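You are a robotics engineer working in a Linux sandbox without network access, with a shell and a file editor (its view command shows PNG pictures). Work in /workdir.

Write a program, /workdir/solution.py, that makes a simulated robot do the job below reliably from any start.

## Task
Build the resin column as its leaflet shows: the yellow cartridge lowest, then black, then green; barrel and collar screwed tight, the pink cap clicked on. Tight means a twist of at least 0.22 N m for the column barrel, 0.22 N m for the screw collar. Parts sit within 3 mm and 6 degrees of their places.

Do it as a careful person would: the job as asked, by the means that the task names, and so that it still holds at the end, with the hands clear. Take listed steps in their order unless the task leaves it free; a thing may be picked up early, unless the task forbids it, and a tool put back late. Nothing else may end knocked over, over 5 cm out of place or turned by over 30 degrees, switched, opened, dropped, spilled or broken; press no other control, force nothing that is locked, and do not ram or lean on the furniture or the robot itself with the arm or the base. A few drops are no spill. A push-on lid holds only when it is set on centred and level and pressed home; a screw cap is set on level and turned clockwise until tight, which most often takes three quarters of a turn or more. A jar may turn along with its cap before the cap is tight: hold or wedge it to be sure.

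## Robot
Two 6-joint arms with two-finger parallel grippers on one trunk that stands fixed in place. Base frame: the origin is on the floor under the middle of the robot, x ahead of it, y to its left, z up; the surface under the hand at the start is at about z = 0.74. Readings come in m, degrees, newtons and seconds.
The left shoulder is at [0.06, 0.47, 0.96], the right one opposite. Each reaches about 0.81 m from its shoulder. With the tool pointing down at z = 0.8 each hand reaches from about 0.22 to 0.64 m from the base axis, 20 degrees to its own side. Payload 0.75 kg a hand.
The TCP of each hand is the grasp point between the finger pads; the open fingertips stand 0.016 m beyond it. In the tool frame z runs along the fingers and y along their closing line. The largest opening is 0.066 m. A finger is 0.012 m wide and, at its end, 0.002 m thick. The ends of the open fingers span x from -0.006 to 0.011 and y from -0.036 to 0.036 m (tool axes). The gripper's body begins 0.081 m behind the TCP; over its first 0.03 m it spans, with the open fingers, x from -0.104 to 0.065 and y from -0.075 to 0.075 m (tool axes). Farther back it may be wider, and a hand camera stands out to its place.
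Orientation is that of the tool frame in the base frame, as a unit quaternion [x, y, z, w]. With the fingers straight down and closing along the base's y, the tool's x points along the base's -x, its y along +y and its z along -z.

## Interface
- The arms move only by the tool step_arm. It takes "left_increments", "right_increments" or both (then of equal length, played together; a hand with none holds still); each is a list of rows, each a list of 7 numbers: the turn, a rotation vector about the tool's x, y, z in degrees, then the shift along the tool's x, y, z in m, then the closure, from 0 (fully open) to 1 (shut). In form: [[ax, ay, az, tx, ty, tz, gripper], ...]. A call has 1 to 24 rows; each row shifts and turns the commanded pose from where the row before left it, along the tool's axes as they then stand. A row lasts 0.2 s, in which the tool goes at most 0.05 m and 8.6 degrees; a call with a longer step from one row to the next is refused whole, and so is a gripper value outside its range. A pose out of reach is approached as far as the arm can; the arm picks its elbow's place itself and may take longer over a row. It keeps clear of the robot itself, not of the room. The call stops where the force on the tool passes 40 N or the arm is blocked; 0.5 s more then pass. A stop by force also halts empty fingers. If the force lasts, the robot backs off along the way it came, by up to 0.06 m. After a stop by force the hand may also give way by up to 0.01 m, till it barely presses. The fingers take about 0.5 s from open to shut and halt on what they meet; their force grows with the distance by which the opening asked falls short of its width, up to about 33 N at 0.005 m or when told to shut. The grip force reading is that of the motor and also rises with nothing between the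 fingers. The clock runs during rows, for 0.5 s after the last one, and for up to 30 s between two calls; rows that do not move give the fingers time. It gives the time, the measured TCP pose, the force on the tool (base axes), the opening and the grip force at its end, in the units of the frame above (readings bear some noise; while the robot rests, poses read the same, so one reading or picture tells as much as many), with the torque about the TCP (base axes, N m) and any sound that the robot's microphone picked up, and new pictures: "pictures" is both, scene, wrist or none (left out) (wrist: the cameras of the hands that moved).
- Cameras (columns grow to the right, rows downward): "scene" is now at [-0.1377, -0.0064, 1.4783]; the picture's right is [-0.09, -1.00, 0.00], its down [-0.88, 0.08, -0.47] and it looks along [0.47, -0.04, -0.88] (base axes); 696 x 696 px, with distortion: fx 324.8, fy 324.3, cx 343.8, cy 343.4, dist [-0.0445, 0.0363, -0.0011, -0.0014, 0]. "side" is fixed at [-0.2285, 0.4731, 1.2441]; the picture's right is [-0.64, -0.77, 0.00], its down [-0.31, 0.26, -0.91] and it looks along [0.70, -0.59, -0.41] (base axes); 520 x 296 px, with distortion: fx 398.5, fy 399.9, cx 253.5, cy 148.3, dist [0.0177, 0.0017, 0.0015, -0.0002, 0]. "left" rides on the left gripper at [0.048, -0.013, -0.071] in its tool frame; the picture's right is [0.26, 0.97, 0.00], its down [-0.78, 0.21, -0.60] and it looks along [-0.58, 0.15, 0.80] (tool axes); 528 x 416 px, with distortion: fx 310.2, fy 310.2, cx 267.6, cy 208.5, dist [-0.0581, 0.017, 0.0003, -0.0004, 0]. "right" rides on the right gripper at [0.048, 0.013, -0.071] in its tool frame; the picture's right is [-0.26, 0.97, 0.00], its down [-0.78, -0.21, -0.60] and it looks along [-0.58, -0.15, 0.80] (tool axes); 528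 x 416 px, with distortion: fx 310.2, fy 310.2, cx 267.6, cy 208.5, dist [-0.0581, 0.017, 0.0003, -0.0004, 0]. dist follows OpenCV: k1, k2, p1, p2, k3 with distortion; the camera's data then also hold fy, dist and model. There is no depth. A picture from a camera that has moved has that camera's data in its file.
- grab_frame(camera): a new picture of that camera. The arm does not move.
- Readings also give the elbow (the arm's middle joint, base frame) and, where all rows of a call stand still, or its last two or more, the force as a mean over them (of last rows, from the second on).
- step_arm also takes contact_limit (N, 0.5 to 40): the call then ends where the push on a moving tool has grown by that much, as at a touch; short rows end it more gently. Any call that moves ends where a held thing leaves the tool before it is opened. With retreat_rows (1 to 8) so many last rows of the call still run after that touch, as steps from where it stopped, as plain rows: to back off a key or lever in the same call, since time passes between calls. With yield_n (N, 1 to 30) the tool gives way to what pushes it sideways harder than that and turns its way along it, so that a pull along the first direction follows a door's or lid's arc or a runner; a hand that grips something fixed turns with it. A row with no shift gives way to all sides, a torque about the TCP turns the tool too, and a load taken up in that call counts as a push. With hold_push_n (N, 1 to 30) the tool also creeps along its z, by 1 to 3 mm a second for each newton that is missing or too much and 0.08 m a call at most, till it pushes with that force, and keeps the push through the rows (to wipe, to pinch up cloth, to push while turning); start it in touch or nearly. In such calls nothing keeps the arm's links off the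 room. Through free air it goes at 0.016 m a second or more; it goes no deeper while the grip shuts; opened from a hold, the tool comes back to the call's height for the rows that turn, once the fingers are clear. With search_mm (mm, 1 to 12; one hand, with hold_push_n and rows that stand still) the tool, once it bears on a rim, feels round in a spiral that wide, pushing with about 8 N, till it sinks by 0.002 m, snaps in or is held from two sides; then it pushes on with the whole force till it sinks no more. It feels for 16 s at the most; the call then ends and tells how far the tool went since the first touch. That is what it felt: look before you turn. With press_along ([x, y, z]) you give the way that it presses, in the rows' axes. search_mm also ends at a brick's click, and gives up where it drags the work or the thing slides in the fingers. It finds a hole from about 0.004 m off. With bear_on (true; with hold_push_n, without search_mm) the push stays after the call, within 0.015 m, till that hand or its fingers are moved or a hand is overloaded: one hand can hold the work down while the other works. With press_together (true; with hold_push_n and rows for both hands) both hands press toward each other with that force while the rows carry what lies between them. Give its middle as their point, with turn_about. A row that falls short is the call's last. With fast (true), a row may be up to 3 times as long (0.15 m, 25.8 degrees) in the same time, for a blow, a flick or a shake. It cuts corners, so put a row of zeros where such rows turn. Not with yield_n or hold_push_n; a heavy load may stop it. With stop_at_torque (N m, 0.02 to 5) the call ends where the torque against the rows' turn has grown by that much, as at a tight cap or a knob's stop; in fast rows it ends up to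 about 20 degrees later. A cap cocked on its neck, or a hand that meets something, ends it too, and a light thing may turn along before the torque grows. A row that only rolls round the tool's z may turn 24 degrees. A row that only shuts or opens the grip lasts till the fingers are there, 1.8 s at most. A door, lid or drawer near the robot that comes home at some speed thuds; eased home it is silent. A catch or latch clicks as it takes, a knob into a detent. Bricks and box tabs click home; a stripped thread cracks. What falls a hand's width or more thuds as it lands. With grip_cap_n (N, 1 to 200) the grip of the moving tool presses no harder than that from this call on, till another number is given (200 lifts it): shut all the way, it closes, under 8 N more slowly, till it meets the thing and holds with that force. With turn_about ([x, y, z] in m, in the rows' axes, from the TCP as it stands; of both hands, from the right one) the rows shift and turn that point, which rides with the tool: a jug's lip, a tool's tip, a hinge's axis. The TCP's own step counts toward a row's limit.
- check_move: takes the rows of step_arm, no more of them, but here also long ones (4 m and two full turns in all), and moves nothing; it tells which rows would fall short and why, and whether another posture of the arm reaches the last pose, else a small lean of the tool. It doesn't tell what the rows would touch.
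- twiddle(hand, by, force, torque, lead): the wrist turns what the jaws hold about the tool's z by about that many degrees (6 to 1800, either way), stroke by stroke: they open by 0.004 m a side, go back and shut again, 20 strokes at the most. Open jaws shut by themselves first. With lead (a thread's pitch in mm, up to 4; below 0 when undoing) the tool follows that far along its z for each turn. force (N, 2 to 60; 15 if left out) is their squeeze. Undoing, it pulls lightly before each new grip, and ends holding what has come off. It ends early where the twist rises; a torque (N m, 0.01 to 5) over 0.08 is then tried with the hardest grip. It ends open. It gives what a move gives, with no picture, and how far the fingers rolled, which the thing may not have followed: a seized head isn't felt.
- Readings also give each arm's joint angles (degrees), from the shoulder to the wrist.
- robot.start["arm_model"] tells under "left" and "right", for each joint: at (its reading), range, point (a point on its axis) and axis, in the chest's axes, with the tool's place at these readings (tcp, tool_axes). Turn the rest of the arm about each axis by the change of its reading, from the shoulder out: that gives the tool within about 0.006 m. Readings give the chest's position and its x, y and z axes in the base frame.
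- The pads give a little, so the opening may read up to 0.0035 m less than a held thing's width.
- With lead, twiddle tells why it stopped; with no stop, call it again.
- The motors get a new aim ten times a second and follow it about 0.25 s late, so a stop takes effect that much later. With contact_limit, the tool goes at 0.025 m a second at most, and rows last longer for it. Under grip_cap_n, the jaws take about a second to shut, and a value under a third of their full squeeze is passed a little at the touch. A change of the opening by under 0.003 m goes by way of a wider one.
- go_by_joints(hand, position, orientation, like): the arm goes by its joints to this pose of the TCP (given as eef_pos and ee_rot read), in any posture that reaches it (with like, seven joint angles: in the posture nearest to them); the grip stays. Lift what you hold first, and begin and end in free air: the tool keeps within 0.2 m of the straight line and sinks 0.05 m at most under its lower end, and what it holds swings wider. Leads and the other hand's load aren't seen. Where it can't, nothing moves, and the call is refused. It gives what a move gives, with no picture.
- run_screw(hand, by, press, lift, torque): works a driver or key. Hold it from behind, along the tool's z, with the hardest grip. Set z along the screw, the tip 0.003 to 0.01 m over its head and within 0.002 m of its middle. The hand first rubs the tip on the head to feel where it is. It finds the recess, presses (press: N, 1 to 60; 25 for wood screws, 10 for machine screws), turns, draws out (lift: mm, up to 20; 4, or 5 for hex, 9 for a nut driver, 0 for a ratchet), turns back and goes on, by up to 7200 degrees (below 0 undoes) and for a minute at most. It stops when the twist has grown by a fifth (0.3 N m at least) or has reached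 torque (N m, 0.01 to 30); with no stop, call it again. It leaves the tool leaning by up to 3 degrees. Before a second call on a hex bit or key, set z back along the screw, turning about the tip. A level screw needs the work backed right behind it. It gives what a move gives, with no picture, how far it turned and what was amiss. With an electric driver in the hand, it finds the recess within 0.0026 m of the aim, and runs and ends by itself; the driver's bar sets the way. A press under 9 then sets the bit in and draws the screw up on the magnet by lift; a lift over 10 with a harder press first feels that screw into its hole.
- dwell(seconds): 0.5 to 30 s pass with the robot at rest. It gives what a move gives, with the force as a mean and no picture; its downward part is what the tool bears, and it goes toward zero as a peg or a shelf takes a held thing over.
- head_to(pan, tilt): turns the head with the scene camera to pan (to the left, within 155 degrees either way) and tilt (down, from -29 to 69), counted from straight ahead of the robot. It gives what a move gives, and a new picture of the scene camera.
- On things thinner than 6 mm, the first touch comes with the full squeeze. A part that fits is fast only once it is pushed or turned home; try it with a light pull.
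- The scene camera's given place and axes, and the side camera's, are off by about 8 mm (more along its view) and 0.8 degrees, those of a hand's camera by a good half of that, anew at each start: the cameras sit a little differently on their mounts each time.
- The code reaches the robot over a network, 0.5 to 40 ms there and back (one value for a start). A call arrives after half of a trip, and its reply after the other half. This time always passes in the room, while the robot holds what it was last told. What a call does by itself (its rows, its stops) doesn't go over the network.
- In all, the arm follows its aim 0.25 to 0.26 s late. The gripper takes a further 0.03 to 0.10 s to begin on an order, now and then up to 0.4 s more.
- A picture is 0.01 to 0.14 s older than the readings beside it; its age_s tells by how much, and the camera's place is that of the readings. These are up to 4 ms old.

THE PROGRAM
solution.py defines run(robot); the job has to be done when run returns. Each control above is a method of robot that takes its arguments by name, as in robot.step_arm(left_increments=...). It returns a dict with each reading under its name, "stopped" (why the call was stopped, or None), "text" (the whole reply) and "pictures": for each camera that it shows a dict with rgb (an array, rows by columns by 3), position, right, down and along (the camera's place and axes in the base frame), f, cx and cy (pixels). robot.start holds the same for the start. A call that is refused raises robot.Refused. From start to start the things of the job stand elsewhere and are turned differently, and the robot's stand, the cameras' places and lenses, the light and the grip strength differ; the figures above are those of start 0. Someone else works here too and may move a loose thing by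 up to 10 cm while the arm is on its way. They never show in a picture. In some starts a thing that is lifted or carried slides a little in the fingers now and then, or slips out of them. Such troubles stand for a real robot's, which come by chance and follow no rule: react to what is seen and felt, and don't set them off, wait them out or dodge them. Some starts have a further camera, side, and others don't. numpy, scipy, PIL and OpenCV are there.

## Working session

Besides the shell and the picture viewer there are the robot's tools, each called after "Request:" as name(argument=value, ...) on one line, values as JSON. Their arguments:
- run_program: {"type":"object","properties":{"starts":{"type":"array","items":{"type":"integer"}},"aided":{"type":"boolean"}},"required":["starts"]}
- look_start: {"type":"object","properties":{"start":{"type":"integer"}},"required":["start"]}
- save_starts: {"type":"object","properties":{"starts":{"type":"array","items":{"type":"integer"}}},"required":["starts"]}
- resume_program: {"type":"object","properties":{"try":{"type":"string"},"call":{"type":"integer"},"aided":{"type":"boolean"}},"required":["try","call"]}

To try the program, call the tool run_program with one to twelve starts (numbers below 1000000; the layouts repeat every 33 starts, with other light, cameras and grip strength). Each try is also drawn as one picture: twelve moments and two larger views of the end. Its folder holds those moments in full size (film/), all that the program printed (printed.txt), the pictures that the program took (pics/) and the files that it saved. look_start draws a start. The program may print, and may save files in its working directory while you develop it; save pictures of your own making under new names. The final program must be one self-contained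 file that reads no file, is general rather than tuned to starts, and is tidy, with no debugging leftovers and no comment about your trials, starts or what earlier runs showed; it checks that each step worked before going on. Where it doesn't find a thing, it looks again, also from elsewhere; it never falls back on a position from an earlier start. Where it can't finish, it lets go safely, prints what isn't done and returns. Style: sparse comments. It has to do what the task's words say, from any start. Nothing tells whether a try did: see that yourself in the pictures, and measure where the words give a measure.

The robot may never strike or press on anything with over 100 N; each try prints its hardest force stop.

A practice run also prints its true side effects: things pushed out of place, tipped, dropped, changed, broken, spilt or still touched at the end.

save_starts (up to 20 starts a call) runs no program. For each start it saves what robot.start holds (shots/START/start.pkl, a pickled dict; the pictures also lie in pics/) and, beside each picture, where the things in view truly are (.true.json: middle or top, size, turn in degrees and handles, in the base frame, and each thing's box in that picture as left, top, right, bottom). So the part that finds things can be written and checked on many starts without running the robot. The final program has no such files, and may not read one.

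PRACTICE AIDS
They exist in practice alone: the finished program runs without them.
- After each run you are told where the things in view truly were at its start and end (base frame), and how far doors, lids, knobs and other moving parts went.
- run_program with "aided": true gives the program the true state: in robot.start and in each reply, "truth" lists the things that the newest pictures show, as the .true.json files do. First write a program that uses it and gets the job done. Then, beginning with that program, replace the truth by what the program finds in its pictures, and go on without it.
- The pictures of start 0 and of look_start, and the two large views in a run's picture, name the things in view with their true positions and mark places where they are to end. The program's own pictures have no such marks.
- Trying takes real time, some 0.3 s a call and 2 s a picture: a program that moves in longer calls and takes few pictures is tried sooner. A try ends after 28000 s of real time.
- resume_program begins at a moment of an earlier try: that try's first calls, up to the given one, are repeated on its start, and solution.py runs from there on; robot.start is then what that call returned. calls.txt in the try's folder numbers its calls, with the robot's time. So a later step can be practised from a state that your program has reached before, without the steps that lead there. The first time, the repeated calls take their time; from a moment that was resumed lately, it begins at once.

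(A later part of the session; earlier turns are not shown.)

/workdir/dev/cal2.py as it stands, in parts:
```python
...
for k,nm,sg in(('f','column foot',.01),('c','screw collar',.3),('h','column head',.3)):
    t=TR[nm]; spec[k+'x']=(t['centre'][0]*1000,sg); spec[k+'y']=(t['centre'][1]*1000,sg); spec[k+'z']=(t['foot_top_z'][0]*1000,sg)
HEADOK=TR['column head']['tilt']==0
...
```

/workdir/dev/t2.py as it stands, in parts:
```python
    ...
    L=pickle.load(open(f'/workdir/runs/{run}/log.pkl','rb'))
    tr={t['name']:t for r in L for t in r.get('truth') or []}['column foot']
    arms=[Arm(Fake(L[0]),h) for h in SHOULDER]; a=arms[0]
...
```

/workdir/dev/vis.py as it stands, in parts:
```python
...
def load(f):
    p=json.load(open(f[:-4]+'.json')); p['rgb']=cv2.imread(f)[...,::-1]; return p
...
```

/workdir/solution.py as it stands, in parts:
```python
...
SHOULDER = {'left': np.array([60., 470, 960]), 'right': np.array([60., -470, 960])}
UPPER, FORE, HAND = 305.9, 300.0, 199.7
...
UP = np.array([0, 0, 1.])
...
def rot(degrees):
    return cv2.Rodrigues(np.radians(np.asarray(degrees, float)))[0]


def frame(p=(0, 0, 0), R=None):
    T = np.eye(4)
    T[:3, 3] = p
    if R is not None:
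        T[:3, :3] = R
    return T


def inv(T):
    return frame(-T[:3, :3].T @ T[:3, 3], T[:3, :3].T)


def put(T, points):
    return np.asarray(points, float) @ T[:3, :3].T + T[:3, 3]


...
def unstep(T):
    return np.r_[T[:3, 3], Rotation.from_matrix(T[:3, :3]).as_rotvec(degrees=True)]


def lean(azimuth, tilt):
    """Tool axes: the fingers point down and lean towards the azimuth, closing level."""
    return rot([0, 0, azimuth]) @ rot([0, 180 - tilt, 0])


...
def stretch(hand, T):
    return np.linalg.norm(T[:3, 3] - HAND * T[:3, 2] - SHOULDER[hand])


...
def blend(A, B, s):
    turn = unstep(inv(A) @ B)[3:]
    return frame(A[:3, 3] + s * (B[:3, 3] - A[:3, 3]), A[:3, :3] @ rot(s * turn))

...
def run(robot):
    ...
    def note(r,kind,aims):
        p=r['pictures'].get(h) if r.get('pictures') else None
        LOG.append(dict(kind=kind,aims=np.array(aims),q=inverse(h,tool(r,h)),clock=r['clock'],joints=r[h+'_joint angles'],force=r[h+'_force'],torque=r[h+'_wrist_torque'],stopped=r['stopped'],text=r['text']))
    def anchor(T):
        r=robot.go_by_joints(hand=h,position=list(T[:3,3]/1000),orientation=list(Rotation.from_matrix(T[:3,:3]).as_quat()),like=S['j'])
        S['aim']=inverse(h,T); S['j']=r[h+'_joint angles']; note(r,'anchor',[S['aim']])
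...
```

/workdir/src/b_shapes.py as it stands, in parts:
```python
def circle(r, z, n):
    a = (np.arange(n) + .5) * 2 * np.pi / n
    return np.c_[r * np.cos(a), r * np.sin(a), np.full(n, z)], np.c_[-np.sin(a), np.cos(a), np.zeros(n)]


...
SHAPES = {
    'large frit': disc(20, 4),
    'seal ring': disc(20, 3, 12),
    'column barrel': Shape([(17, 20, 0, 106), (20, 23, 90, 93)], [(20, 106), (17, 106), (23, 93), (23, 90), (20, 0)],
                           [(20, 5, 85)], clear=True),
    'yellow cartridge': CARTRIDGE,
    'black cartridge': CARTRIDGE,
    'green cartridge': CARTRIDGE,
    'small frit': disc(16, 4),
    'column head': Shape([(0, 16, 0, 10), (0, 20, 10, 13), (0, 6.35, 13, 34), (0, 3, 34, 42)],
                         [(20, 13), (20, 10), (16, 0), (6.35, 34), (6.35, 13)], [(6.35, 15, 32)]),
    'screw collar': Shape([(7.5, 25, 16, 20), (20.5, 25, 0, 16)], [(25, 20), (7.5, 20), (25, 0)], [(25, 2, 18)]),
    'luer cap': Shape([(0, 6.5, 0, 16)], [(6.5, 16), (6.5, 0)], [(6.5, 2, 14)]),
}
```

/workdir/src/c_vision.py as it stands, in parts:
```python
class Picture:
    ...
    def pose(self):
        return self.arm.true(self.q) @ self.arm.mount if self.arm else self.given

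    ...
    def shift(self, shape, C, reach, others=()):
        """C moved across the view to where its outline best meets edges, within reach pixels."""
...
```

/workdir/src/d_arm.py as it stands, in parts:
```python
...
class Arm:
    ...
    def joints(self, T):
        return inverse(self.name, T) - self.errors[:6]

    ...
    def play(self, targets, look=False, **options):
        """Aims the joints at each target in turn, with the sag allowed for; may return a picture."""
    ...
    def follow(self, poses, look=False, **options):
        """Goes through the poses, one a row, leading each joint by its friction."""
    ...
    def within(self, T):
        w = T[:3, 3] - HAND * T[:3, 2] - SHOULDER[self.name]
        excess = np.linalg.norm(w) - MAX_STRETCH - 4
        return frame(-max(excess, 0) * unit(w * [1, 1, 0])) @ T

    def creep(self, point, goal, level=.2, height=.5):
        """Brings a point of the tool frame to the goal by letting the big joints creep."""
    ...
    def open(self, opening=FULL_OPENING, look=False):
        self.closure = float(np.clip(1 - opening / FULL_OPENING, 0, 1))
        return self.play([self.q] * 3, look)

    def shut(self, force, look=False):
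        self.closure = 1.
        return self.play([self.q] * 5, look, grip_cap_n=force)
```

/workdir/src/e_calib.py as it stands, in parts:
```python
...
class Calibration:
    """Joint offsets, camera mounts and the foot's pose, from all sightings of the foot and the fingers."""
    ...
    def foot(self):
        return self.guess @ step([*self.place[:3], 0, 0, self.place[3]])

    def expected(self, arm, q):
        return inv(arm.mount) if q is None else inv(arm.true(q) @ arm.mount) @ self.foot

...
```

```bash
cd /workdir; cat > src/f_plan.py <<'EOF'


# Where each part is pinched: height on the part, its width there, depth behind the fingertips, force.
GRIPS = {
    'large frit': (2.3, 40, .5, 12), 'seal ring': (1.8, 40, .5, 12), 'small frit': (2.3, 32, .5, 12),
    'yellow cartridge': (23, 32, 3.5, 15), 'black cartridge': (23, 32, 3.5, 15), 'green cartridge': (23, 32, 3.5, 15),
    'column barrel': (101, 40, 3.5, 20), 'column head': (25, 13, 3.5, 15),
    'screw collar': (12, 50, 3.5, 20), 'luer cap': (11, 13, 3.5, 15),
}
# Height of each part's underside in the finished column, over the foot's underside.
SEATS = {
    'large frit': 46, 'seal ring': 50, 'column barrel': 53, 'yellow cartridge': 53, 'black cartridge': 83,
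    'green cartridge': 113, 'small frit': 143, 'column head': 149, 'screw collar': 146, 'luer cap': 183,
}
JOINT_LOW, JOINT_HIGH = np.array([-170, -85, 10, -165, -100, -168]), np.array([170, 77, 150, 165, 118, 168])


class Part:
    def __init__(self, name):
        self.name, self.shape = name, SHAPES[name]
        self.height, self.width, self.depth, self.force = GRIPS[name]
        self.pose = None
        self.fitted = False

    @property
    def centre(self):
        return put(self.pose, [0, 0, self.shape.height / 2])

    @property
    def tilt(self):
        return np.degrees(np.arccos(np.clip(self.pose[2, 2], -1, 1)))

    @property
    def opening(self):
        return min(self.width + 16, FULL_OPENING)

    def hold(self, azimuth, tilt):
        """The tool's pose in the part's frame."""
        pinch = [3.3 + (4.4 - self.depth) * np.clip(tilt / 20, -1, 1), 0, TIP - self.depth]
        return frame([0, 0, self.height], lean(azimuth, tilt)) @ frame(-np.array(pinch))


def hand_spheres(opening):
    balls = []
    for side in (-1, 1):
        for d in (1, 5, 11, 20, 32, 46, 62, 80):
            r = .9 + .168 * min(d, 60)
            y = side * (opening / 2 + .097 * d + r)
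            balls += [[x, y, TIP - d, r] for x in np.linspace(r - 1.65 - .354 * min(d, 60), 8.18 + .202 * d - r, 3)]
    balls += [[x, y, -102, 22] for x in (-14, 14) for y in (-56, -28, 0, 28, 56)]
    balls += [[x, y, z, 25] for x in (-50, -80) for y in (-9, 9) for z in (-106, -132)]
    balls += [[48, y, -73, 19] for y in (-13, 13)] + [[0, 0, z, 40] for z in (-140, -170, -200)]
    return np.array(balls, float)


def rim_spheres(shape, T):
    points = np.concatenate([circle(t[1], z, 12)[0] for t in shape.tubes for z in t[2:]])
    return np.c_[put(T, points), np.zeros(len(points))]


class Room:
    """What the hands have to keep clear of."""

    def __init__(self, parts, foot):
        self.parts, self.foot = parts, foot

    def on_board(self, points, margin=0):
        local = put(inv(self.foot), points)
        return (abs(local[..., 0] + 30) < 135 + margin) & (abs(local[..., 1]) < 270 + margin)

    def floor(self, points, margin=0):
        return self.foot[2, 3] - 8 * ~self.on_board(points, margin)

    def posts(self, ignore=()):
        """Upright cylinders round everything: x, y, radius, top."""
        x, y, z = self.foot[:3, 3]
        posts = [[x + a, y + b, 30, z + PLATE_TOP] for a in (-33, 0, 33) for b in (-33, 0, 33)]
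        posts += [[x, y, 25, z + RIM], [x - 35, y, 12, z + 36]]
        for part in self.parts:
            if part.pose is not None and part not in ignore:
                points = rim_spheres(part.shape, part.pose)
                reach = np.hypot(*(points[:, :2] - part.centre[:2]).T).max()
                posts.append([*part.centre[:2], reach, points[:, 2].max()])
        return np.array(posts)

    def clearance(self, arm, T, balls, posts):
        """Gaps from the hand at T to the posts, to the table and to where the leaflet may stand."""
        q = arm.joints(T)
        elbow = SHOULDER[arm.name] + UPPER * (rot([0, 0, q[0]]) @ rot([0, q[1], 0]))[:, 2]
        forearm = np.linspace(T[:3, 3] - HAND * T[:3, 2], elbow, 8)
        points = np.r_[put(T, balls[:, :3]), forearm]
        radii = np.r_[balls[:, 3], np.full(8, 36)]
        aside = np.linalg.norm(points[:, None, :2] - posts[:, :2], axis=2) - posts[:, 2]
        above = points[:, 2:] - posts[:, 3]
        gaps = np.where((aside > 0) & (above > 0), np.hypot(aside, above), np.maximum(aside, above))
        cloth = 45 * (abs(points[:, 1] - self.foot[1, 3]) > 285)
        table = points[:, 2] - self.floor(points, 2) - cloth
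        leaflet = self.foot[0, 3] + 125 + .4 * (points[:, 2] - self.foot[2, 3]) - points[:, 0]
        return [(gap - radii).min() for gap in (gaps.min(1), table, leaflet)]

    def cost(self, arm, T, opening, posts, lifts=(0, 25)):
        """How awkward it is to work at T; infinite where it cannot be done."""
        raised = [frame(lift * UP) @ T for lift in lifts]
        far = max(stretch(arm.name, A) for A in raised)
        q = arm.joints(T)
        if far > MAX_STRETCH or (q < JOINT_LOW).any() or (q > JOINT_HIGH).any() or abs(q[4]) < 12:
            return np.inf
        balls = hand_spheres(opening)
        things, table, leaflet = np.min([self.clearance(arm, A, balls, posts) for A in raised], 0)
        if things < 3 or table < .3:
            return np.inf
        return (max(0, far - 570) + 2 * max(0, 15 - things) + 1.5 * max(0, -leaflet) + max(0, 35 - abs(q[4]))
                + .1 * abs(q[5]) + .1 * abs(q[3]))

    def route(self, arm, B, opening=FULL_OPENING, ignore=()):
        """Waypoints to B: up, across at the lowest height that is clear, and down."""
        A, balls = arm.pose, hand_spheres(opening)
        if arm.held:
            balls = np.r_[balls, rim_spheres(arm.held.shape, arm.grasp)]
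        posts = self.posts([arm.held, *ignore])
        for z in np.arange(max(A[2, 3], B[2, 3]), 1150, 15):
            ends = [arm.within(frame((z - T[2, 3]) * UP) @ T) for T in (A, B)]
            n = int(np.linalg.norm(unstep(inv(A) @ B) * [1, 1, 1, 2, 2, 2]) / 15) + 2
            path = [arm.within(blend(*ends, s)) for s in np.linspace(0, 1, n)]
            gaps = np.array([self.clearance(arm, T, balls, posts)[:2] for T in path])
            if (gaps.min(0) >= np.minimum(12, gaps[[0, -1]].min(0) - .5)).all() and gaps.min() > 2:
                break
        return [T for T, end in zip(ends, (A, B)) if abs(T[2, 3] - end[2, 3]) > 1] + [B]
EOF
cat > dev/dbg.py <<'EOF'


import pickle, time
np.set_printoptions(precision=2, suppress=True, linewidth=200)
LOGF = open('log.txt', 'w')
DATA = dict(pics=[], moves=[])
TRUTH = {}
STATE = dict(calls=0, clock=0.)
TN = {'yellow cartridge': 'resin cartridge', 'black cartridge': 'carbon cartridge', 'green cartridge': 'guard cartridge'}


def log(*a):
    print('[%d %.0f]' % (STATE['calls'], STATE['clock']), *[round(float(x), 2) if isinstance(x, (float, np.floating)) else x for x in a], file=LOGF, flush=True)


def truth(name):
    t = TRUTH.get(TN.get(name, name))
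    return t and 'T%s t%s z%s @%d' % ([round(v * 1000) for v in t['centre']], t['tilt'], [round(v * 1000) for v in t['foot_top_z']], t['call'])


class Spy:
    def __init__(self, robot):
        self.robot, self.Refused = robot, robot.Refused
        self.start = robot.start
        self.see(robot.start)

    def see(self, r):
        STATE['clock'] = r.get('clock', STATE['clock'])
        for t in r.get('truth') or []:
            TRUTH[t['name']] = dict(t, call=STATE['calls'])
        extra = [l for l in r.get('text', '').split('\n') if not l.startswith(('clock', 'left', 'right', 'chest', 'head pan'))]
        if r.get('stopped') or (extra and STATE['calls']):
            if r.get('stopped') or any('icture' not in l and l for l in extra):
                log('   REPLY', r.get('stopped'), ' | '.join(l for l in extra if 'icture' not in l)[:300])

    def __getattr__(self, name):
        def call(**kw):
            r = getattr(self.robot, name)(**kw)
            STATE['calls'] += 1
            self.see(r)
            return r
        return call


_init = Picture.__init__
def _picture(self, data, arm=None):
    _init(self, data, arm)
    self.call = STATE['calls']
    if arm:
        DATA['pics'].append(dict(call=self.call, arm=arm.name, q=self.q, opening=arm.opening, errors=arm.errors.copy(),
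                                 held=arm.held and arm.held.name, grasp=None if arm.held is None else arm.grasp.copy()))
Picture.__init__ = _picture
_follow = Arm.follow
def _logged(self, poses, *a, **kw):
    q0 = self.q.copy(); q1 = self.joints(poses[-1]); q2 = self.joints(poses[-2]) if len(poses) > 1 else q0
    r = _follow(self, poses, *a, **kw)
    DATA['moves'].append((STATE['calls'], self.name, q0, q2, q1, self.q.copy(), self.held and self.held.name))
    return r
Arm.follow = _logged


def dump(**kw):
    pickle.dump(dict(DATA, **kw), open('data.pkl', 'wb'))
EOF
cat > dev/x1.py <<'EOF'


class Job:
    def __init__(self, robot):
        self.robot = robot
        self.arms = [Arm(robot, name) for name in SHOULDER]
        self.parts = {name: Part(name) for name in SEATS}
        c = TRUTH['column foot']['centre']
        self.calibration = Calibration(self.arms, frame([c[0] * 1000, c[1] * 1000, 748]))
        self.room = Room(self.parts.values(), self.calibration.foot)
        for p in self.parts.values():
            t = TRUTH.get(TN.get(p.name, p.name))
            if t: p.pose = frame([t['centre'][0] * 1000, t['centre'][1] * 1000, t['foot_top_z'][0] * 1000])

    def bearing(self, arm, point):
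        d = point - SHOULDER[arm.name]
        return np.degrees(np.arctan2(d[1], d[0]))

    def park(self, arm):
        side = np.sign(SHOULDER[arm.name][1])
        arm.go(frame([330, side * 400, 1030], lean(-15 * side, 10)), speed=200)

    def calibrate(self, arm):
        side = np.sign(SHOULDER[arm.name][1])
        cal = self.calibration; old = cal.foot
        for opening in (66, 36):
            if opening == 66:
                p = arm.go(frame([560, side * 330, 1130], lean(-10 * side, 55)), speed=200, look=True)
            else:
                p = arm.open(opening, look=True)
            log('fingers', cal.add(p, p.fingers, 30), arm.errors[6:])
        arm.open()
        for az, tilt, roll, dist in ((0, 0, 0, 230), (0, 5, 0, 150), (40, 20, 0, 150), (-40, 20, 0, 150), (0, 15, 70, 150), (0, 15, -70, 150), (0, 30, 0, 150)):
            target = put(cal.foot, [0, 0, 45])
            for more in range(0, 50, 5):
                R = lean(self.bearing(arm, target) + az, tilt + more) @ rot([0, 0, roll])
                C = frame(R=R) @ arm.mount
                T = frame(target - C[:3, :3] @ (dist * np.array([0, -.2, 1])) - C[:3, 3], R)
                if stretch(arm.name, T) < 585: break
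            T[2, 3] = max(T[2, 3], target[2] + 60)
            while min(self.room.clearance(arm, T, hand_spheres(66), self.room.posts())[:2]) < 25: T[2, 3] += 10
            p = arm.go(*self.room.route(arm, T), speed=180, look=True)
            e0 = cal.expected(arm, p.q)
            ok = cal.add(p, FOOT, 50 if len(cal.sightings) < 5 else 15)
            log('calib', more, ok, unstep(inv(e0) @ cal.expected(arm, p.q)), arm.errors)
        self.room.foot = cal.foot
        for p in self.parts.values():
            if p.pose is not None: p.pose = cal.foot @ inv(old) @ p.pose
        log('foot', cal.foot[:3, 3])

    def plan(self, arm, part, tilts):
        posts = self.room.posts([part]); best = (np.inf,)
        seat = self.room.foot @ frame([0, 0, max(SEATS[part.name] + 5, self.top() - 748)])
        for t in tilts:
            a = min((self.room.cost(arm, part.pose @ part.hold(az, t), part.opening, posts), az) for az in range(-180, 180, 15))
            b = min((self.room.cost(arm, seat @ part.hold(az, t), part.opening, posts, (3, 15)), az) for az in range(-180, 180, 15))
            best = min(best, (a[0] + b[0] + .3 * abs(t), t, a[1], b[1]))
        log('plan', part.name, best)
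        return best

    def top(self):
        return max([self.room.foot[2, 3] + RIM] + [p.pose[2, 3] + p.shape.height for p in self.parts.values() if p.fitted])

    def pick(self, arm, part, az, tilt):
        hold = part.hold(az, tilt); views = []
        for lift in (45, 20):
            T = frame(lift * UP) @ part.pose @ hold
            p = arm.go(*(self.room.route(arm, T) if lift > 30 else [T]), look=True)
            views.append((p, p.pose)); prior = part.pose
            if lift > 30:
                C = p.shift(part.shape, inv(p.pose) @ part.pose, 25)
                ray = put(p.pose @ C, [0, 0, part.shape.height / 2]) - p.pose[:3, 3]
                prior = frame(p.pose[:3, 3] + ray * (part.centre[2] - p.pose[2, 3]) / ray[2] - part.centre) @ part.pose
            new, agree = fit(part.shape, views, prior, [3, 3, .7, .3, .3, .01], (6, 3, 2))
            log('seen', part.name, new[:3, 3], new[:3, 3] - part.pose[:3, 3], agree, truth(part.name)); part.pose = new
        arm.open(part.opening)
        T = part.pose @ hold
        arm.go(frame(3 * UP) @ T, speed=40)
        arm.go(T, speed=20)
        e = arm.pose[:3, 3] - T[:3, 3]
        ok = arm.creep([0, 0, TIP], put(T, [0, 0, TIP]), .5, .35 if part.shape.height < 6 else 1.5)
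        log('at part', e, ok, unstep(inv(T) @ arm.pose))
        arm.shut(part.force)
        arm.held, arm.grasp = part, inv(arm.pose) @ part.pose @ frame(R=rot([0, 0, az]))
        log('shut', arm.opening, arm.reply[arm.name + '_gripper_force'], unstep(inv(T) @ arm.pose))
        p = arm.go(frame(25 * UP) @ arm.pose, speed=50, look=True)
        self.in_hand(arm, p)

    def in_hand(self, arm, p):
        new, agree = fit(arm.held.shape, [(p, arm.mount)], arm.grasp, [1, 1, .7, 1, 1, .01], (6, 3, 2))
        log('in hand', unstep(inv(arm.grasp) @ new), agree, arm.opening, truth(arm.held.name)); arm.grasp = new

    def align(self, arm, az, mouth, gap=1.2):
        part = arm.held; column = self.room.foot; views = []
        barrel = self.parts['column barrel']
        shape, base = (barrel.shape, inv(self.room.foot) @ barrel.pose) if barrel.fitted else (FOOT, np.eye(4))
        self.goal = lambda z: column @ frame([0, 0, z], rot([0, 0, az])) @ inv(arm.grasp)
        for lift in (14, 4):
            T = self.goal(mouth + lift)
            p = arm.go(*(self.room.route(arm, T) if lift > 10 else [T]), speed=120 if lift > 10 else 30, look=True)
            self.in_hand(arm, p); views.append((p, p.pose))
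            new, agree = fit(shape, views, column @ base, [1, 1, .3, .05, .05, .3], (5, 3, 2), prior=self.room.foot @ base)
            column = new @ inv(base); log('target', unstep(inv(self.room.foot) @ column), agree)
        self.column = column
        arm.go(self.goal(mouth + gap + .5), speed=20)
        log('hover', self.offset(arm))
        ok = arm.creep(arm.grasp[:3, 3], put(column, [0, 0, mouth + gap]), .15, .6)
        log('crept', ok, self.offset(arm))

    def offset(self, arm):
        T = inv(self.column) @ arm.pose @ arm.grasp
        return np.r_[T[:3, 3], np.degrees(T[:2, 2])]

    def lower(self, arm, z, speed=10, look=False):
        p = arm.go(self.goal(z), speed=speed, look=look)
        log('lower', z, self.offset(arm), arm.reply[arm.name + '_force'])
        return p

    def release(self, arm):
        part = arm.held
        part.pose = self.room.foot @ frame([0, 0, SEATS[part.name]]); part.fitted = True; arm.held = None
        arm.open(part.opening, look=True)
        log('released', truth(part.name))
        arm.go(arm.within(frame(30 * UP) @ arm.pose), speed=60, look=True)
        arm.open()
        log('after', truth(part.name), truth('column foot'))

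    def screw(self, arm, part, tilt, az0, az1, torque, strokes):
        for k in range(strokes):
            A = inv(self.column) @ arm.pose
            angles = np.arange(0, az0 - az1 + .1, 4.)
            poses = [self.column @ frame([0, 0, -1.5 - a / 180], rot([0, 0, -a])) @ A for a in angles[1:]]
            p = arm.follow(poses, look=True, stop_at_torque=torque)
            B = inv(self.column) @ arm.pose
            log('stroke', unstep(B @ inv(A)), arm.reply[arm.name + '_wrist_torque'], arm.reply[arm.name + '_force'], arm.opening, truth(part.name), TRUTH[part.name]['yaw'], truth('column foot'), TRUTH['column foot']['yaw'])
            if p is None or k == strokes - 1: break
            z = put(B, arm.grasp[:3, 3])[2]
            arm.open(part.width + 10)
            poses = [self.column @ frame([0, 0, z], rot([0, 0, a])) @ part.hold(0, tilt) for a in np.linspace(az1, az0, 10)]
            arm.follow(poses)
            arm.creep([0, 0, TIP], put(poses[-1], [0, 0, TIP]), .6, 1.5)
            arm.shut(part.force); arm.grasp = inv(part.hold(0, tilt))


def run(robot):
    robot = Spy(robot); job = Job(robot); arm = job.arms[0]
    try:
        for a in job.arms[::-1]:
            a.anchor(); job.park(a)
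        job.calibrate(arm)
        tilts = (30,) if TRUTH['column foot']['centre'][1] < .15 else (10, 15, 20, 25, 30)
        for name in ('large frit', 'seal ring', 'column barrel'):
            part = job.parts[name]
            c, t, az, az2 = job.plan(arm, part, tilts)
            if name == 'column barrel': az2 += 30
            job.pick(arm, part, az, t)
            job.align(arm, az2, RIM)
            if name == 'column barrel':
                for z in (RIM - 2, RIM - 4, RIM - 7): job.lower(arm, z, look=True)
                job.screw(arm, part, t, az2, az2 - 60, .4, 9)
                arm.anchor()
            else:
                job.lower(arm, RIM - 2, look=True)
            job.release(arm)
    finally:
        dump()
EOF
cat > build.sh <<'EOF'
#!/bin/bash
# build.sh [extra dev files]
cd /workdir; cat src/[a-y]_*.py "$@" > solution.py; python -m py_compile solution.py && wc -l solution.py
EOF
chmod +x build.sh; ./build.sh dev/dbg.py dev/x1.py
```

```text
866 solution.py
```

Request:
run_program(starts=[2,9], aided=true)

```text
start 2: the program ran to its end; ended at 431 s after 205 calls; force stops 0; side effects: none; picture: runs/011_start2/film.png
truly, at the start (base frame, m): large frit middle [0.37, 0.285, 0.76], turned -90.0 degrees; seal ring middle [0.37, 0.055, 0.76], turned -90.0 degrees; resin cartridge middle [0.346, 0.125, 0.763], turned -118.0 degrees; carbon cartridge middle [0.274, 0.062, 0.755], turned 121.0 degrees; guard cartridge middle [0.369, 0.184, 0.763], turned -137.0 degrees; small frit middle [0.37, 0.37, 0.761], turned -90.0 degrees; column head middle [0.537, 0.268, 0.769], turned -116.0 degrees; column barrel middle [0.545, 0.341, 0.802], turned 127.0 degrees; screw collar middle [0.53, -0.009, 0.758], turned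 152.0 degrees; luer cap middle [0.46, -0.005, 0.756], turned -56.0 degrees; column foot middle [0.47, 0.17, 0.777], turned -90.0 degrees; column kit board middle [0.44, 0.17, 0.749], turned -90.0 degrees; folded scrub top middle [0.459, -0.274, 0.769], turned -89.0 degrees; folded scrub top middle [0.476, -0.269, 0.749], turned -91.0 degrees; blue scrub top middle [0.47, 0.635, 0.758]; resin column leaflet middle [0.736, 0.144, 0.873], turned -87.0 degrees
truly, at the end (base frame, m): large frit middle [0.47, 0.17, 0.797], turned -87.0 degrees; seal ring middle [0.484, 0.131, 0.78], turned 147.0 degrees; resin cartridge middle [0.346, 0.126, 0.763], turned -118.0 degrees; carbon cartridge middle [0.274, 0.062, 0.755], turned 121.0 degrees; guard cartridge middle [0.369, 0.185, 0.764], turned -137.0 degrees; small frit middle [0.37, 0.369, 0.761], turned -90.0 degrees; column head middle [0.537, 0.268, 0.77], turned -116.0 degrees; column barrel middle [0.44, 0.08, 0.777], turned -24.0 degrees; screw collar middle [0.53, -0.008, 0.758], turned 152.0 degrees; luer cap middle [0.46, -0.004, 0.756], turned -56.0 degrees; column foot middle [0.47, 0.171, 0.778], turned -90.0 degrees; column kit board middle [0.44, 0.171, 0.75], turned -90.0 degrees; resin column leaflet middle [0.736, 0.144, 0.873], turned -87.0 degrees; folded scrub top middle [0.459, -0.274, 0.769], turned -89.0 degrees; folded scrub top middle [0.476, -0.269, 0.749], turned -91.0 degrees

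start 9: the program crashed; ended at 132 s after 61 calls; force stops 0; side effects: none; picture: runs/011_start9/film.png
truly, at the start (base frame, m): large frit middle [0.37, 0.235, 0.761], turned -90.0 degrees; seal ring middle [0.37, 0.005, 0.76], turned -90.0 degrees; resin cartridge middle [0.313, 0.054, 0.763], turned -154.0 degrees; carbon cartridge middle [0.314, 0.306, 0.764], turned 164.0 degrees; guard cartridge middle [0.433, 0.305, 0.764], turned -166.0 degrees; small frit middle [0.37, 0.32, 0.761], turned -90.0 degrees; column head middle [0.532, 0.253, 0.77], turned -100.0 degrees; column barrel middle [0.464, 0.241, 0.802], turned 27.0 degrees; screw collar middle [0.324, -0.096, 0.758], turned -57.0 degrees; luer cap middle [0.463, -0.077, 0.756], turned -26.0 degrees; column foot middle [0.47, 0.12, 0.778], turned -90.0 degrees; column kit board middle [0.44, 0.12, 0.75], turned -90.0 degrees; blue scrub top middle [0.47, 0.585, 0.758]; folded scrub top middle [0.459, -0.324, 0.769], turned -89.0 degrees; folded scrub top middle [0.476, -0.319, 0.749], turned -91.0 degrees; resin column leaflet middle [0.733, 0.081, 0.873], turned -90.0 degrees
truly, at the end (base frame, m): large frit middle [0.471, 0.12, 0.797], turned -145.0 degrees; seal ring middle [0.372, 0.004, 0.76], turned -79.0 degrees; resin cartridge middle [0.313, 0.054, 0.763], turned -154.0 degrees; carbon cartridge middle [0.314, 0.306, 0.764], turned 164.0 degrees; guard cartridge middle [0.433, 0.305, 0.764], turned -166.0 degrees; small frit middle [0.37, 0.32, 0.761], turned -90.0 degrees; column head middle [0.532, 0.253, 0.77], turned -100.0 degrees; column barrel middle [0.464, 0.241, 0.802], turned 27.0 degrees; screw collar middle [0.324, -0.096, 0.758], turned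 -57.0 degrees; luer cap middle [0.463, -0.077, 0.756], turned -26.0 degrees; column kit board middle [0.44, 0.12, 0.75], turned -90.0 degrees; column foot middle [0.47, 0.12, 0.778], turned -90.0 degrees; folded scrub top middle [0.459, -0.324, 0.769], turned -89.0 degrees; folded scrub top middle [0.476, -0.319, 0.749], turned -91.0 degrees; resin column leaflet middle [0.733, 0.081, 0.873], turned -90.0 degrees
Traceback (most recent call last):
  File "solution.py", line 856, in run
    job.pick(arm, part, az, t)
    ~~~~~~~~^^^^^^^^^^^^^^^^^^
  File "solution.py", line 787, in pick
    self.in_hand(arm, p)
    ~~~~~~~~~~~~^^^^^^^^
  File "solution.py", line 790, in in_hand
    new, agree = fit(arm.held.shape, [(p, arm.mount)], arm.grasp, [1, 1, .7, 1, 1, .01], (6, 3, 2))
                 ~~~^^^^^^^^^^^^^^^^^^^^^^^^^^^^^^^^^^^^^^^^^^^^^^^^^^^^^^^^^^^^^^^^^^^^^^^^^^^^^^^
  File "solution.py", line 316, in fit
    h, b, a = picture.evidence(shape, inv(camera) @ T, span, others)
              ^^^^^^^^^^^^^^^^
AttributeError: 'NoneType' object has no attribute 'evidence'
```

```bash
cd /workdir; cut -c1-220 runs/011_start2/log.txt | head -60; echo; cut -c1-220 runs/011_start9/log.txt | tail -22
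```

```text
[5 10] fingers True [ 0.97  0.38 10.61 -0.11 -0.12 -0.11]
[6 11] fingers True [ 1.    0.43 10.76 -0.05 -0.13 -0.13]
[8 17] calib 0 True [ 1.09 -1.3   0.19  0.76 -0.18 -1.2 ] [ 0.16 -0.05 -0.06 -0.74 -0.21 -0.19  1.01  0.42 10.76 -0.05 -0.14 -0.13]
[9 20] calib 0 True [-0.16  1.23 -0.22  0.03 -0.16  0.02] [ 0.03 -0.43 -0.11 -0.74  0.32 -1.44  1.    0.44 10.76 -0.04 -0.13 -0.13]
[10 23] calib 0 True [-0.    0.35 -0.43 -0.11 -0.05  0.14] [ 0.03 -0.26 -0.15 -0.6   0.26 -1.28  1.11  0.58 10.75  0.07 -0.21 -0.14]
[11 28] calib 0 True [ 0.94 -0.21  0.3  -0.14 -0.22 -0.07] [ 0.03 -0.43  0.45 -0.45 -0.01 -1.42  1.32  0.57 10.73  0.05 -0.37 -0.18]
[12 31] calib 0 True [ 0.01  0.05 -0.05 -0.01 -0.01 -0.07] [ 0.03 -0.41  0.47 -0.45 -0.03 -1.45  1.34  0.59 10.74  0.05 -0.37 -0.17]
[14 38] calib 0 True [ 0.23  0.06  0.12  0.01 -0.07 -0.02] [ 0.02 -0.43  0.51 -0.47 -0.04 -1.58  1.31  0.59 10.73  0.05 -0.33 -0.16]
[15 43] calib 0 True [ 0.17 -0.13  0.19 -0.01 -0.03 -0.01] [ 0.02 -0.65  0.8  -0.47 -0.1  -1.6   1.32  0.62 10.66  0.07 -0.33 -0.16]
[15 43] foot [466.63 169.43 749.16]
[15 43] plan large frit (np.float64(31.121146387903394), 10, -30, -30)
[16 46] seen large frit [366.76 284.21 757.68] [ 0.8   0.38 -1.48] 0.81 T[370, 285, 760] t0 z[758, 763] @16
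[17 48] seen large frit [367.03 284.36 757.63] [ 0.27  0.15 -0.05] 0.81 T[370, 285, 760] t0 z[758, 763] @17
[28 78] at part [-0.91  0.59 -0.92] False [-2.76  0.93  1.94 -0.38 -2.47  0.09]
[29 80] shut 38.2 9.9 [-4.92  2.1   1.71 -0.45 -2.69 -0.12]
[30 82] in hand [ 0.15  0.71 -0.03  0.15  0.26  0.  ] 0.25 38.2 T[373, 286, 786] t3 z[783, 789] @30
[31 86] in hand [-0.24  0.48  0.34 -0.19 -0.15 -0.  ] 0.3 38.2 T[472, 174, 824] t3 z[820, 827] @31
[31 86] target [-0.11 -0.2   0.38 -0.01  0.01  0.12] 0.9
[32 88] in hand [-0.37  1.24  0.58  1.21 -0.17  0.  ] 0.61 38.2 T[473, 173, 815] t3 z[811, 818] @32
[32 88] target [-0.26 -0.16  0.4  -0.01  0.02  0.14] 0.9
[33 89] hover [ 1.15  0.65 59.57  0.04 -0.12]
[41 108] crept False [ 4.55 -1.54 58.57 -2.69  0.32]
[42 110] lower 56 [ 4.7  -1.94 58.67 -0.71  0.19] [-0.1, 1.0, 1.5]
[43 111] released T[470, 170, 796] t0 z[794, 798] @43
[45 115] after T[470, 170, 796] t0 z[794, 798] @45 T[470, 170, 777] t0 z[748, 806] @45
[45 115] plan seal ring (np.float64(22.19439658852888), 10, -60, -30)
[46 118] seen seal ring [366.82  53.88 758.6 ] [-0.5   0.04 -0.56] 0.6 T[370, 55, 760] t0 z[758, 761] @46
[47 120] seen seal ring [366.89  53.79 758.07] [ 0.07 -0.09 -0.52] 0.6 T[370, 55, 760] t0 z[758, 761] @47
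[58 140] at part [ 2.89 -1.15 -0.4 ] False [-0.61  0.51  4.33 -2.44 -1.77 -0.21]
[59 141] shut 38.4 9.0 [-4.34  0.78  3.37 -2.75 -2.37 -0.03]
[60 143] in hand [-0.23  1.05  0.19  1.4  -0.99  0.  ] 0.39 38.4 T[374, 52, 782] t2 z[779, 784] @60
[61 147] in hand [-0.56  0.22  0.48  0.68 -0.67  0.  ] 0.56 38.4 T[472, 169, 823] t1 z[821, 825] @61
[61 147] target [ 0.01 -0.49  0.42 -0.01  0.01  0.04] 0.92
[62 149] in hand [ 0.01  0.01 -0.1   0.11 -0.33 -0.  ] 0.54 38.4 T[471, 167, 813] t2 z[811, 816] @62
[62 149] target [-0.08 -0.4   0.15  0.    0.01  0.01] 0.75
[63 150] hover [ 1.74 -3.29 61.14 -0.5   0.12]
[71 161] crept False [ 6.17 -2.19 60.95 -6.96  3.12]
[72 166] lower 56 [ 6.57 -3.23 60.94 -1.06  0.68] [-0.2, 1.6, 2.7]
[73 167] released T[476, 167, 808] t6 z[804, 812] @73
[75 170] after T[476, 167, 808] t6 z[804, 812] @75 T[470, 170, 777] t0 z[748, 807] @75
[75 170] plan column barrel (np.float64(3.9788490363781515), 10, -15, -30)
[76 174] seen column barrel [542.31 339.64 749.09] [ 1.68 -1.22 -1.07] 0.67 T[545, 341, 802] t0 z[749, 855] @76
[77 176] seen column barrel [542.27 339.49 749.13] [-0.04 -0.15  0.04] 0.67 T[545, 341, 802] t0 z[749, 855] @77
[88 192] at part [ 3.92 -2.71  2.73] False [-2.24 -2.51  2.83  0.73 -3.69  0.52]
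[89 193] shut 38.7 18.4 [-3.92 -3.52  2.62  0.8  -4.15  0.62]
[90 195] in hand [ 0.87 -0.14 -0.22 -0.08 -0.38 -0.  ] 0.3 38.7 T[547, 336, 824] t1 z[770, 877] @90
[91 199] in hand [ 0.24 -0.21  0.15 -0.14 -0.24  0.  ] 0.37 38.7 T[470, 164, 874] t1 z[821, 928] @91
[91 199] target [ 0.29 -1.17  0.06  0.   -0.   -0.02] 0.59
[92 201] in hand [ 0.57  0.4   0.04  0.23 -0.34 -0.  ] 0.38 38.7 T[472, 162, 864] t1 z[811, 918] @92
[92 201] target [-0.1  -0.8   0.01  0.   -0.    0.01] 0.59
[93 202] hover [ 2.24 -3.9  59.96 -0.38  0.35]
[101 213] crept False [ 4.34 -3.63 59.09 -6.11  2.92]
[102 217] lower 56 [ 4.74 -3.82 59.62 -0.83  0.36] [-1.1, 1.4, 1.7]
[103 220] lower 54 [ 6.95 -4.89 59.17 -1.3   0.6 ] [0.8, -0.8, 5.0]
[104 222] lower 51 [ 8.4  -5.39 59.35 -1.52  0.71] [3.7, -3.5, 8.6]
[105 227] stroke [  4.61  -3.49  -0.32   0.31  -0.7  -60.02] [0.08, 0.12, -0.03] [2.4, -1.5, 0.1] 38.6 T[470, 157, 862] t1 z[809, 916] @105 83.0 T[470, 170, 777] t0 z[748, 806] @105 -90.0
[117 248] stroke [  1.27  -8.29  -0.88  -0.18  -0.59 -60.12] [0.06, 0.29, 0.0] [3.6, -2.9, 3.4] 39.4 T[463, 156, 863] t5 z[808, 919] @117 31.0 T[470, 170, 777] t0 z[748, 806] @117 -90.0
[129 268] stroke [  0.41 -10.62   0.1   -0.17  -0.87 -60.16] [-0.07, 0.15, -0.01] [1.2, -2.5, 2.8] 39.2 T[461, 146, 865] t11 z[807, 923] @129 13.0 T[470, 171, 777] t0 z[748, 807] @129 -90.0
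[141 301] stroke [  3.05  -2.99  -4.66  -0.08  -0.8  -59.82] [0.01, -0.04, 0.0] [3.4, -1.6, 0.0] 0.5 T[440, 80, 777] t100 z[743, 812] @141 -24.0 T[470, 171, 778] t0 z[748, 807] @141 -90.0
[153 330] stroke [  0.97  -0.55  -5.59  -0.12  -0.54 -59.87] [-0.07, -0.12, 0.0] [-1.8, 0.5, -1.5] 0.1 T[440, 80, 777] t100 z[743, 812] @153 -24.0 T[470, 171, 778] t0 z[748, 807] @153 -90.0

[15 42] foot [478.48 127.05 749.16]
[15 42] plan large frit (np.float64(51.374946307588644), 30, 60, 0)
[17 48] seen large frit [376.79 240.82 758.48] [ 0.35  0.57 -1.68] 0.76 T[370, 235, 761] t0 z[759, 763] @17
[18 50] seen large frit [376.93 241.57 757.85] [ 0.14  0.75 -0.63] 0.81 T[370, 235, 761] t0 z[759, 763] @18
[29 77] at part [-1.2  -0.93  1.14] False [ 3.04  2.68  0.49 -0.47  0.4  -1.91]
[30 78] shut 38.4 10.0 [ 5.43  4.23 -0.05 -0.63  0.42 -2.56]
[31 80] in hand [-0.18  0.33  0.13  0.1  -0.2  -0.  ] 0.22 38.4 T[362, 235, 784] t0 z[782, 786] @31
[32 84] in hand [-0.15  0.3   0.09  0.29  0.13  0.  ] 0.27 38.4 T[465, 122, 824] t1 z[822, 827] @32
[32 84] target [-0.68  0.03  0.13 -0.   -0.    0.09] 0.82
[33 86] in hand [-0.06  0.2   0.03  0.42  0.13  0.  ] 0.27 38.4 T[464, 123, 814] t1 z[812, 817] @33
[33 86] target [-0.67  0.04  0.16  0.   -0.01  0.11] 0.8
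[34 88] hover [-4.24 -1.92 60.56  0.12  0.15]
[42 99] crept False [-3.72 -2.87 61.08 -1.53  0.78]
[43 101] lower 56 [-3.37 -3.21 60.63 -0.23  0.35] [-1.7, 1.0, 1.6]
[44 102] released T[471, 120, 797] t0 z[794, 799] @44
[46 106] after T[471, 120, 797] t0 z[794, 799] @46 T[470, 120, 778] t0 z[748, 807] @46
[46 106] plan seal ring (np.float64(47.03585796492223), 30, -15, 0)
[47 109] seen seal ring [379.99  10.94 758.15] [-0.55  0.66 -1.01] 0.6 T[370, 5, 760] t0 z[758, 761] @47
[48 110] seen seal ring [380.44  10.76 758.49] [ 0.45 -0.18  0.34] 0.55 T[370, 5, 760] t0 z[758, 761] @48
[59 130] at part [-3.17 -1.56 -0.08] False [ 0.95 -2.83 -2.3   0.11  0.35 -1.9 ]
[60 131] shut 37.7 10.8 [ 1.53 -4.   -3.    0.11  0.23 -1.9 ]
[61 132]    REPLY stopped in row 4 (left hand): the held thing left the tool; the commanded pose is now the measured one stopped in row 4 (left hand): the held thing left the tool; the commanded pose is now the measured 
```

```bash
cd /workdir; python - <<'EOF'
import pickle,numpy as np
np.set_printoptions(precision=2,suppress=True,linewidth=220,floatmode='fixed',sign=' ')
for run in ['011_start2','011_start9']:
  D=pickle.load(open(f'runs/{run}/data.pkl','rb'))
  for c,h,q0,q2,q1,q,held in D['moves'][:22]: print(c,h[0],np.round(q1).astype(int),np.sign(q1-q2).astype(int),q-q1)
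EOF
sed -n 18,22p runs/011_start2/calls.txt | cut -c1-400
```

```text
2 r [ 14 -10 107   0  73  -1] [-1 -1  1  1  1 -1] [ 0.13 -0.42 -0.18  0.05 -0.18  0.35]
4 l [-14 -10 107   0  73   1] [ 1 -1  1 -1 -1  1] [ 0.12 -0.16 -0.39 -0.02 -0.10  0.13]
5 l [-18  11  82  12  33 -15] [-1  1 -1  1 -1 -1] [-0.01 -0.27  0.05  0.10  0.26 -0.19]
8 l [-38  32  73   0  75  -2] [ 0  1  1  1 -1  1] [-0.04  0.08 -0.53 -0.00  0.45  0.13]
9 l [-38  40  76   1  60  -1] [ 0  1  1  1 -1 -1] [ 0.07  0.04 -0.19  0.18  0.16  0.04]
10 l [-47  36  87  22  46 -62] [ 0  1  1  1 -1 -1] [-0.11 -0.14 -0.05 -0.10  0.07 -0.06]
11 l [-27  35  89 -21  45  64] [ 0  1  1 -1 -1  1] [-0.03 -0.18  0.39  0.16 -0.17 -0.16]
12 l [-34  34  88   0  43  75] [-1 -1  1  1 -1  1] [-0.06  0.09 -0.04  0.30  0.20 -0.18]
14 l [-39  35  85   2  45 -72] [-1  1 -1  1  1 -1] [ 0.09 -0.06  0.19 -0.21 -0.06  0.38]
15 l [-37  26 107   2  16  -1] [ 0  1  1  1 -1 -1] [ 0.37 -0.12 -0.13 -0.41  0.10  0.47]
16 l [-32  24 113   1  33  -1] [ 0  1  1  1 -1 -1] [ 0.34  0.26  0.13  0.10 -0.40  0.16]
17 l [-31  28 114   1  28  -1] [-1  1  1 -1 -1 -1] [ 0.11  0.10  0.22  0.40 -0.14 -0.35]
19 l [-31  31 114   1  25  -1] [-1  1  1 -1 -1  1] [-0.13  0.33  0.14  0.02  0.30  0.08]
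20 l [-31  32 114   1  24  -1] [ 1  1 -1 -1 -1 -1] [ 0.06  0.11  0.05 -0.25  0.11  0.40]
25 l [-31  32 115   1  23  -1] [-1 -1  1  1 -1 -1] [ 0.17  0.24 -0.47 -0.07 -0.25  0.37]
26 l [-31  31 115   2  22  -1] [-1 -1  1  1 -1 -1] [ 0.16  0.38 -0.65  0.28 -0.17 -0.20]
27 l [-31  31 115   2  22  -1] [-1 -1  1  1 -1 -1] [ 0.26  0.47 -0.47  0.26 -0.44 -0.09]
28 l [-32  31 116   2  21  -2] [-1 -1  1  1 -1 -1] [ 0.13  0.56 -0.54  0.29 -0.34 -0.36]
30 l [-31  28 114   2  25  -2] [ 0 -1 -1 -1  1  1] [ 0.06  0.22 -0.23  0.13 -0.32 -0.03]
31 l [-37  44  76   3  47  -7] [-1  1 -1  1  1 -1] [ 0.28  0.23 -0.27 -0.01  0.14  0.46]
32 l [-37  45  76   3  46  -8] [-1  1  1  1 -1 -1] [ 0.35  0.23 -0.50 -0.04  0.13  0.50]
33 l [-37  45  76   2  46  -7] [ 1  1  1 -1 -1  1] [ 0.12  0.16 -0.27  0.04  0.22  0.14]
2 r [ 14 -10 107   0  73  -1] [-1 -1  1  1  1 -1] [-0.15 -0.71  0.02 -0.10 -0.05 -0.25]
4 l [-14 -10 107   0  73   1] [-1 -1  1 -1 -1  1] [-0.14 -0.73  0.15  0.14  0.05 -0.16]
5 l [-18  11  82  12  33 -15] [-1  1 -1  1 -1 -1] [-0.21 -0.18  0.10 -0.02  0.09  0.04]
8 l [-42  39  62   0  79  -2] [ 0  1  1  1 -1  1] [-0.15 -0.07  0.32 -0.11 -0.29  0.24]
9 l [-40  46  65  -3  65   0] [ 0  1  1  1 -1 -1] [-0.03  0.44 -1.18 -0.06  0.67 -0.12]
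10 l [-48  42  77  16  51 -58] [ 0  1  1  1 -1 -1] [-0.05 -0.05 -0.23 -0.30  0.15  0.25]
11 l [-31  40  80 -23  50  63] [ 0  1  1 -1 -1  1] [ 0.01 -0.20  0.34 -0.06 -0.03 -0.05]
12 l [-37  40  78  -4  48  75] [-1 -1  1  1 -1  1] [ 0.09  0.25  0.17  0.01 -0.40  0.26]
14 l [-41  41  75  -3  50 -70] [-1  1 -1  1  1 -1] [-0.09 -0.07 -0.18 -0.01  0.41 -0.04]
15 l [-40  29  98  -2  24   1] [ 1 -1  1 -1 -1  1] [-0.40  0.20 -0.29  0.04  0.35 -0.18]
17 l [ -50   39   93   28   65 -126] [ 0  1  1  1 -1 -1] [-0.11  0.01  0.11 -0.23  0.23 -0.01]
18 l [ -50   43   93   29   61 -129] [ 1  1  1  1 -1 -1] [-0.11  0.04  0.12 -0.16  0.01  0.18]
20 l [ -49   45   93   30   59 -130] [ 1  1 -1  1 -1 -1] [-0.16 -0.07 -0.00 -0.14  0.15 -0.06]
21 l [ -49   45   93   30   59 -131] [ 1  1 -1  1 -1 -1] [-0.13 -0.22  0.04 -0.32  0.10  0.03]
25 l [ -49   45   93   30   59 -131] [ 1  1 -1  1 -1  1] [-0.49  0.05  0.08 -0.22  0.00 -0.73]
26 l [ -49   45   93   29   59 -132] [ 1 -1 -1  1 -1  1] [-0.67  0.09  0.26  0.01 -0.37 -0.92]
27 l [ -49   45   93   30   59 -132] [ 1 -1  1  1 -1  1] [-0.38  0.24  0.14 -0.20  0.01 -0.33]
28 l [ -49   45   93   29   59 -132] [ 1 -1 -1 -1  1  1] [-0.45  0.06  0.41 -0.03 -0.10 -0.63]
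29 l [ -49   45   93   29   59 -132] [ 1  1 -1 -1  1  1] [-0.46  0.07  0.44 -0.01 -0.26 -0.63]
31 l [ -50   42   94   28   62 -131] [ 0 -1 -1 -1  1  1] [-0.50  0.09  0.33 -0.14  0.10 -0.75]
32 l [-47  45  79  31  43 -71] [ 1  1 -1 -1 -1  1] [-0.51 -0.32  0.50  0.44  0.09 -1.08]
33 l [-47  46  79  32  41 -73] [ 1  1  1  1 -1 -1] [-0.41 -0.46  0.66  0.07 -0.07 -0.65]
18 48.9 s step_arm
19 50.8 s step_arm
20 52.4 s step_arm
21 57.1 s step_arm
22 62.3 s step_arm
```

```bash
cd /workdir; cat > dev/e7.py <<'EOF'


def run(robot):
    robot = Spy(robot); arm = Arm(robot, 'left'); arm.anchor()
    big = FRICTION * 2 + .8
    def probe(tag, q):
        o = []
        for s in (1, -1, 1, -1):
            arm.play([q + s * big * u for u in (.3, .6, .8, 1, 1)]); o.append(arm.q - q - s * big)
        arm.play([q]); o = np.array(o)
        log('%-14s' % tag, o.mean(0), (o[1::2] - o[::2]).mean(0) / 2)
    A = frame([400, 200, 950], lean(-35, 10)); arm.go(A); q = arm.joints(A)
    probe('first', q)
    for size in (.002, .006, .02, .05):
        for k in range(2):
            arm.play([q + size * i for i in range(1, 24)] + [q])
        probe('tiny %g' % size, q)
    arm.anchor(); probe('anchor', q)
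    for k in range(2):
        arm.play([q + .3] * 23 + [q])
    probe('still', q)
    B = frame([470, 100, 930], lean(0, 30) @ rot([0, 0, 70])); qb = arm.joints(B)
    for k in range(2):
        arm.go(B, speed=200); log('  res', arm.q - qb); probe('B', qb)
        arm.go(A, speed=200); log('  res', arm.q - q); probe('A', q)
    arm.anchor(); probe('anchor', q)
    arm.go(B, speed=200); arm.anchor(); probe('B anchor', qb)
    print(open('log.txt').read())
EOF
./build.sh dev/dbg.py dev/e7.py
```

```text
728 solution.py
```

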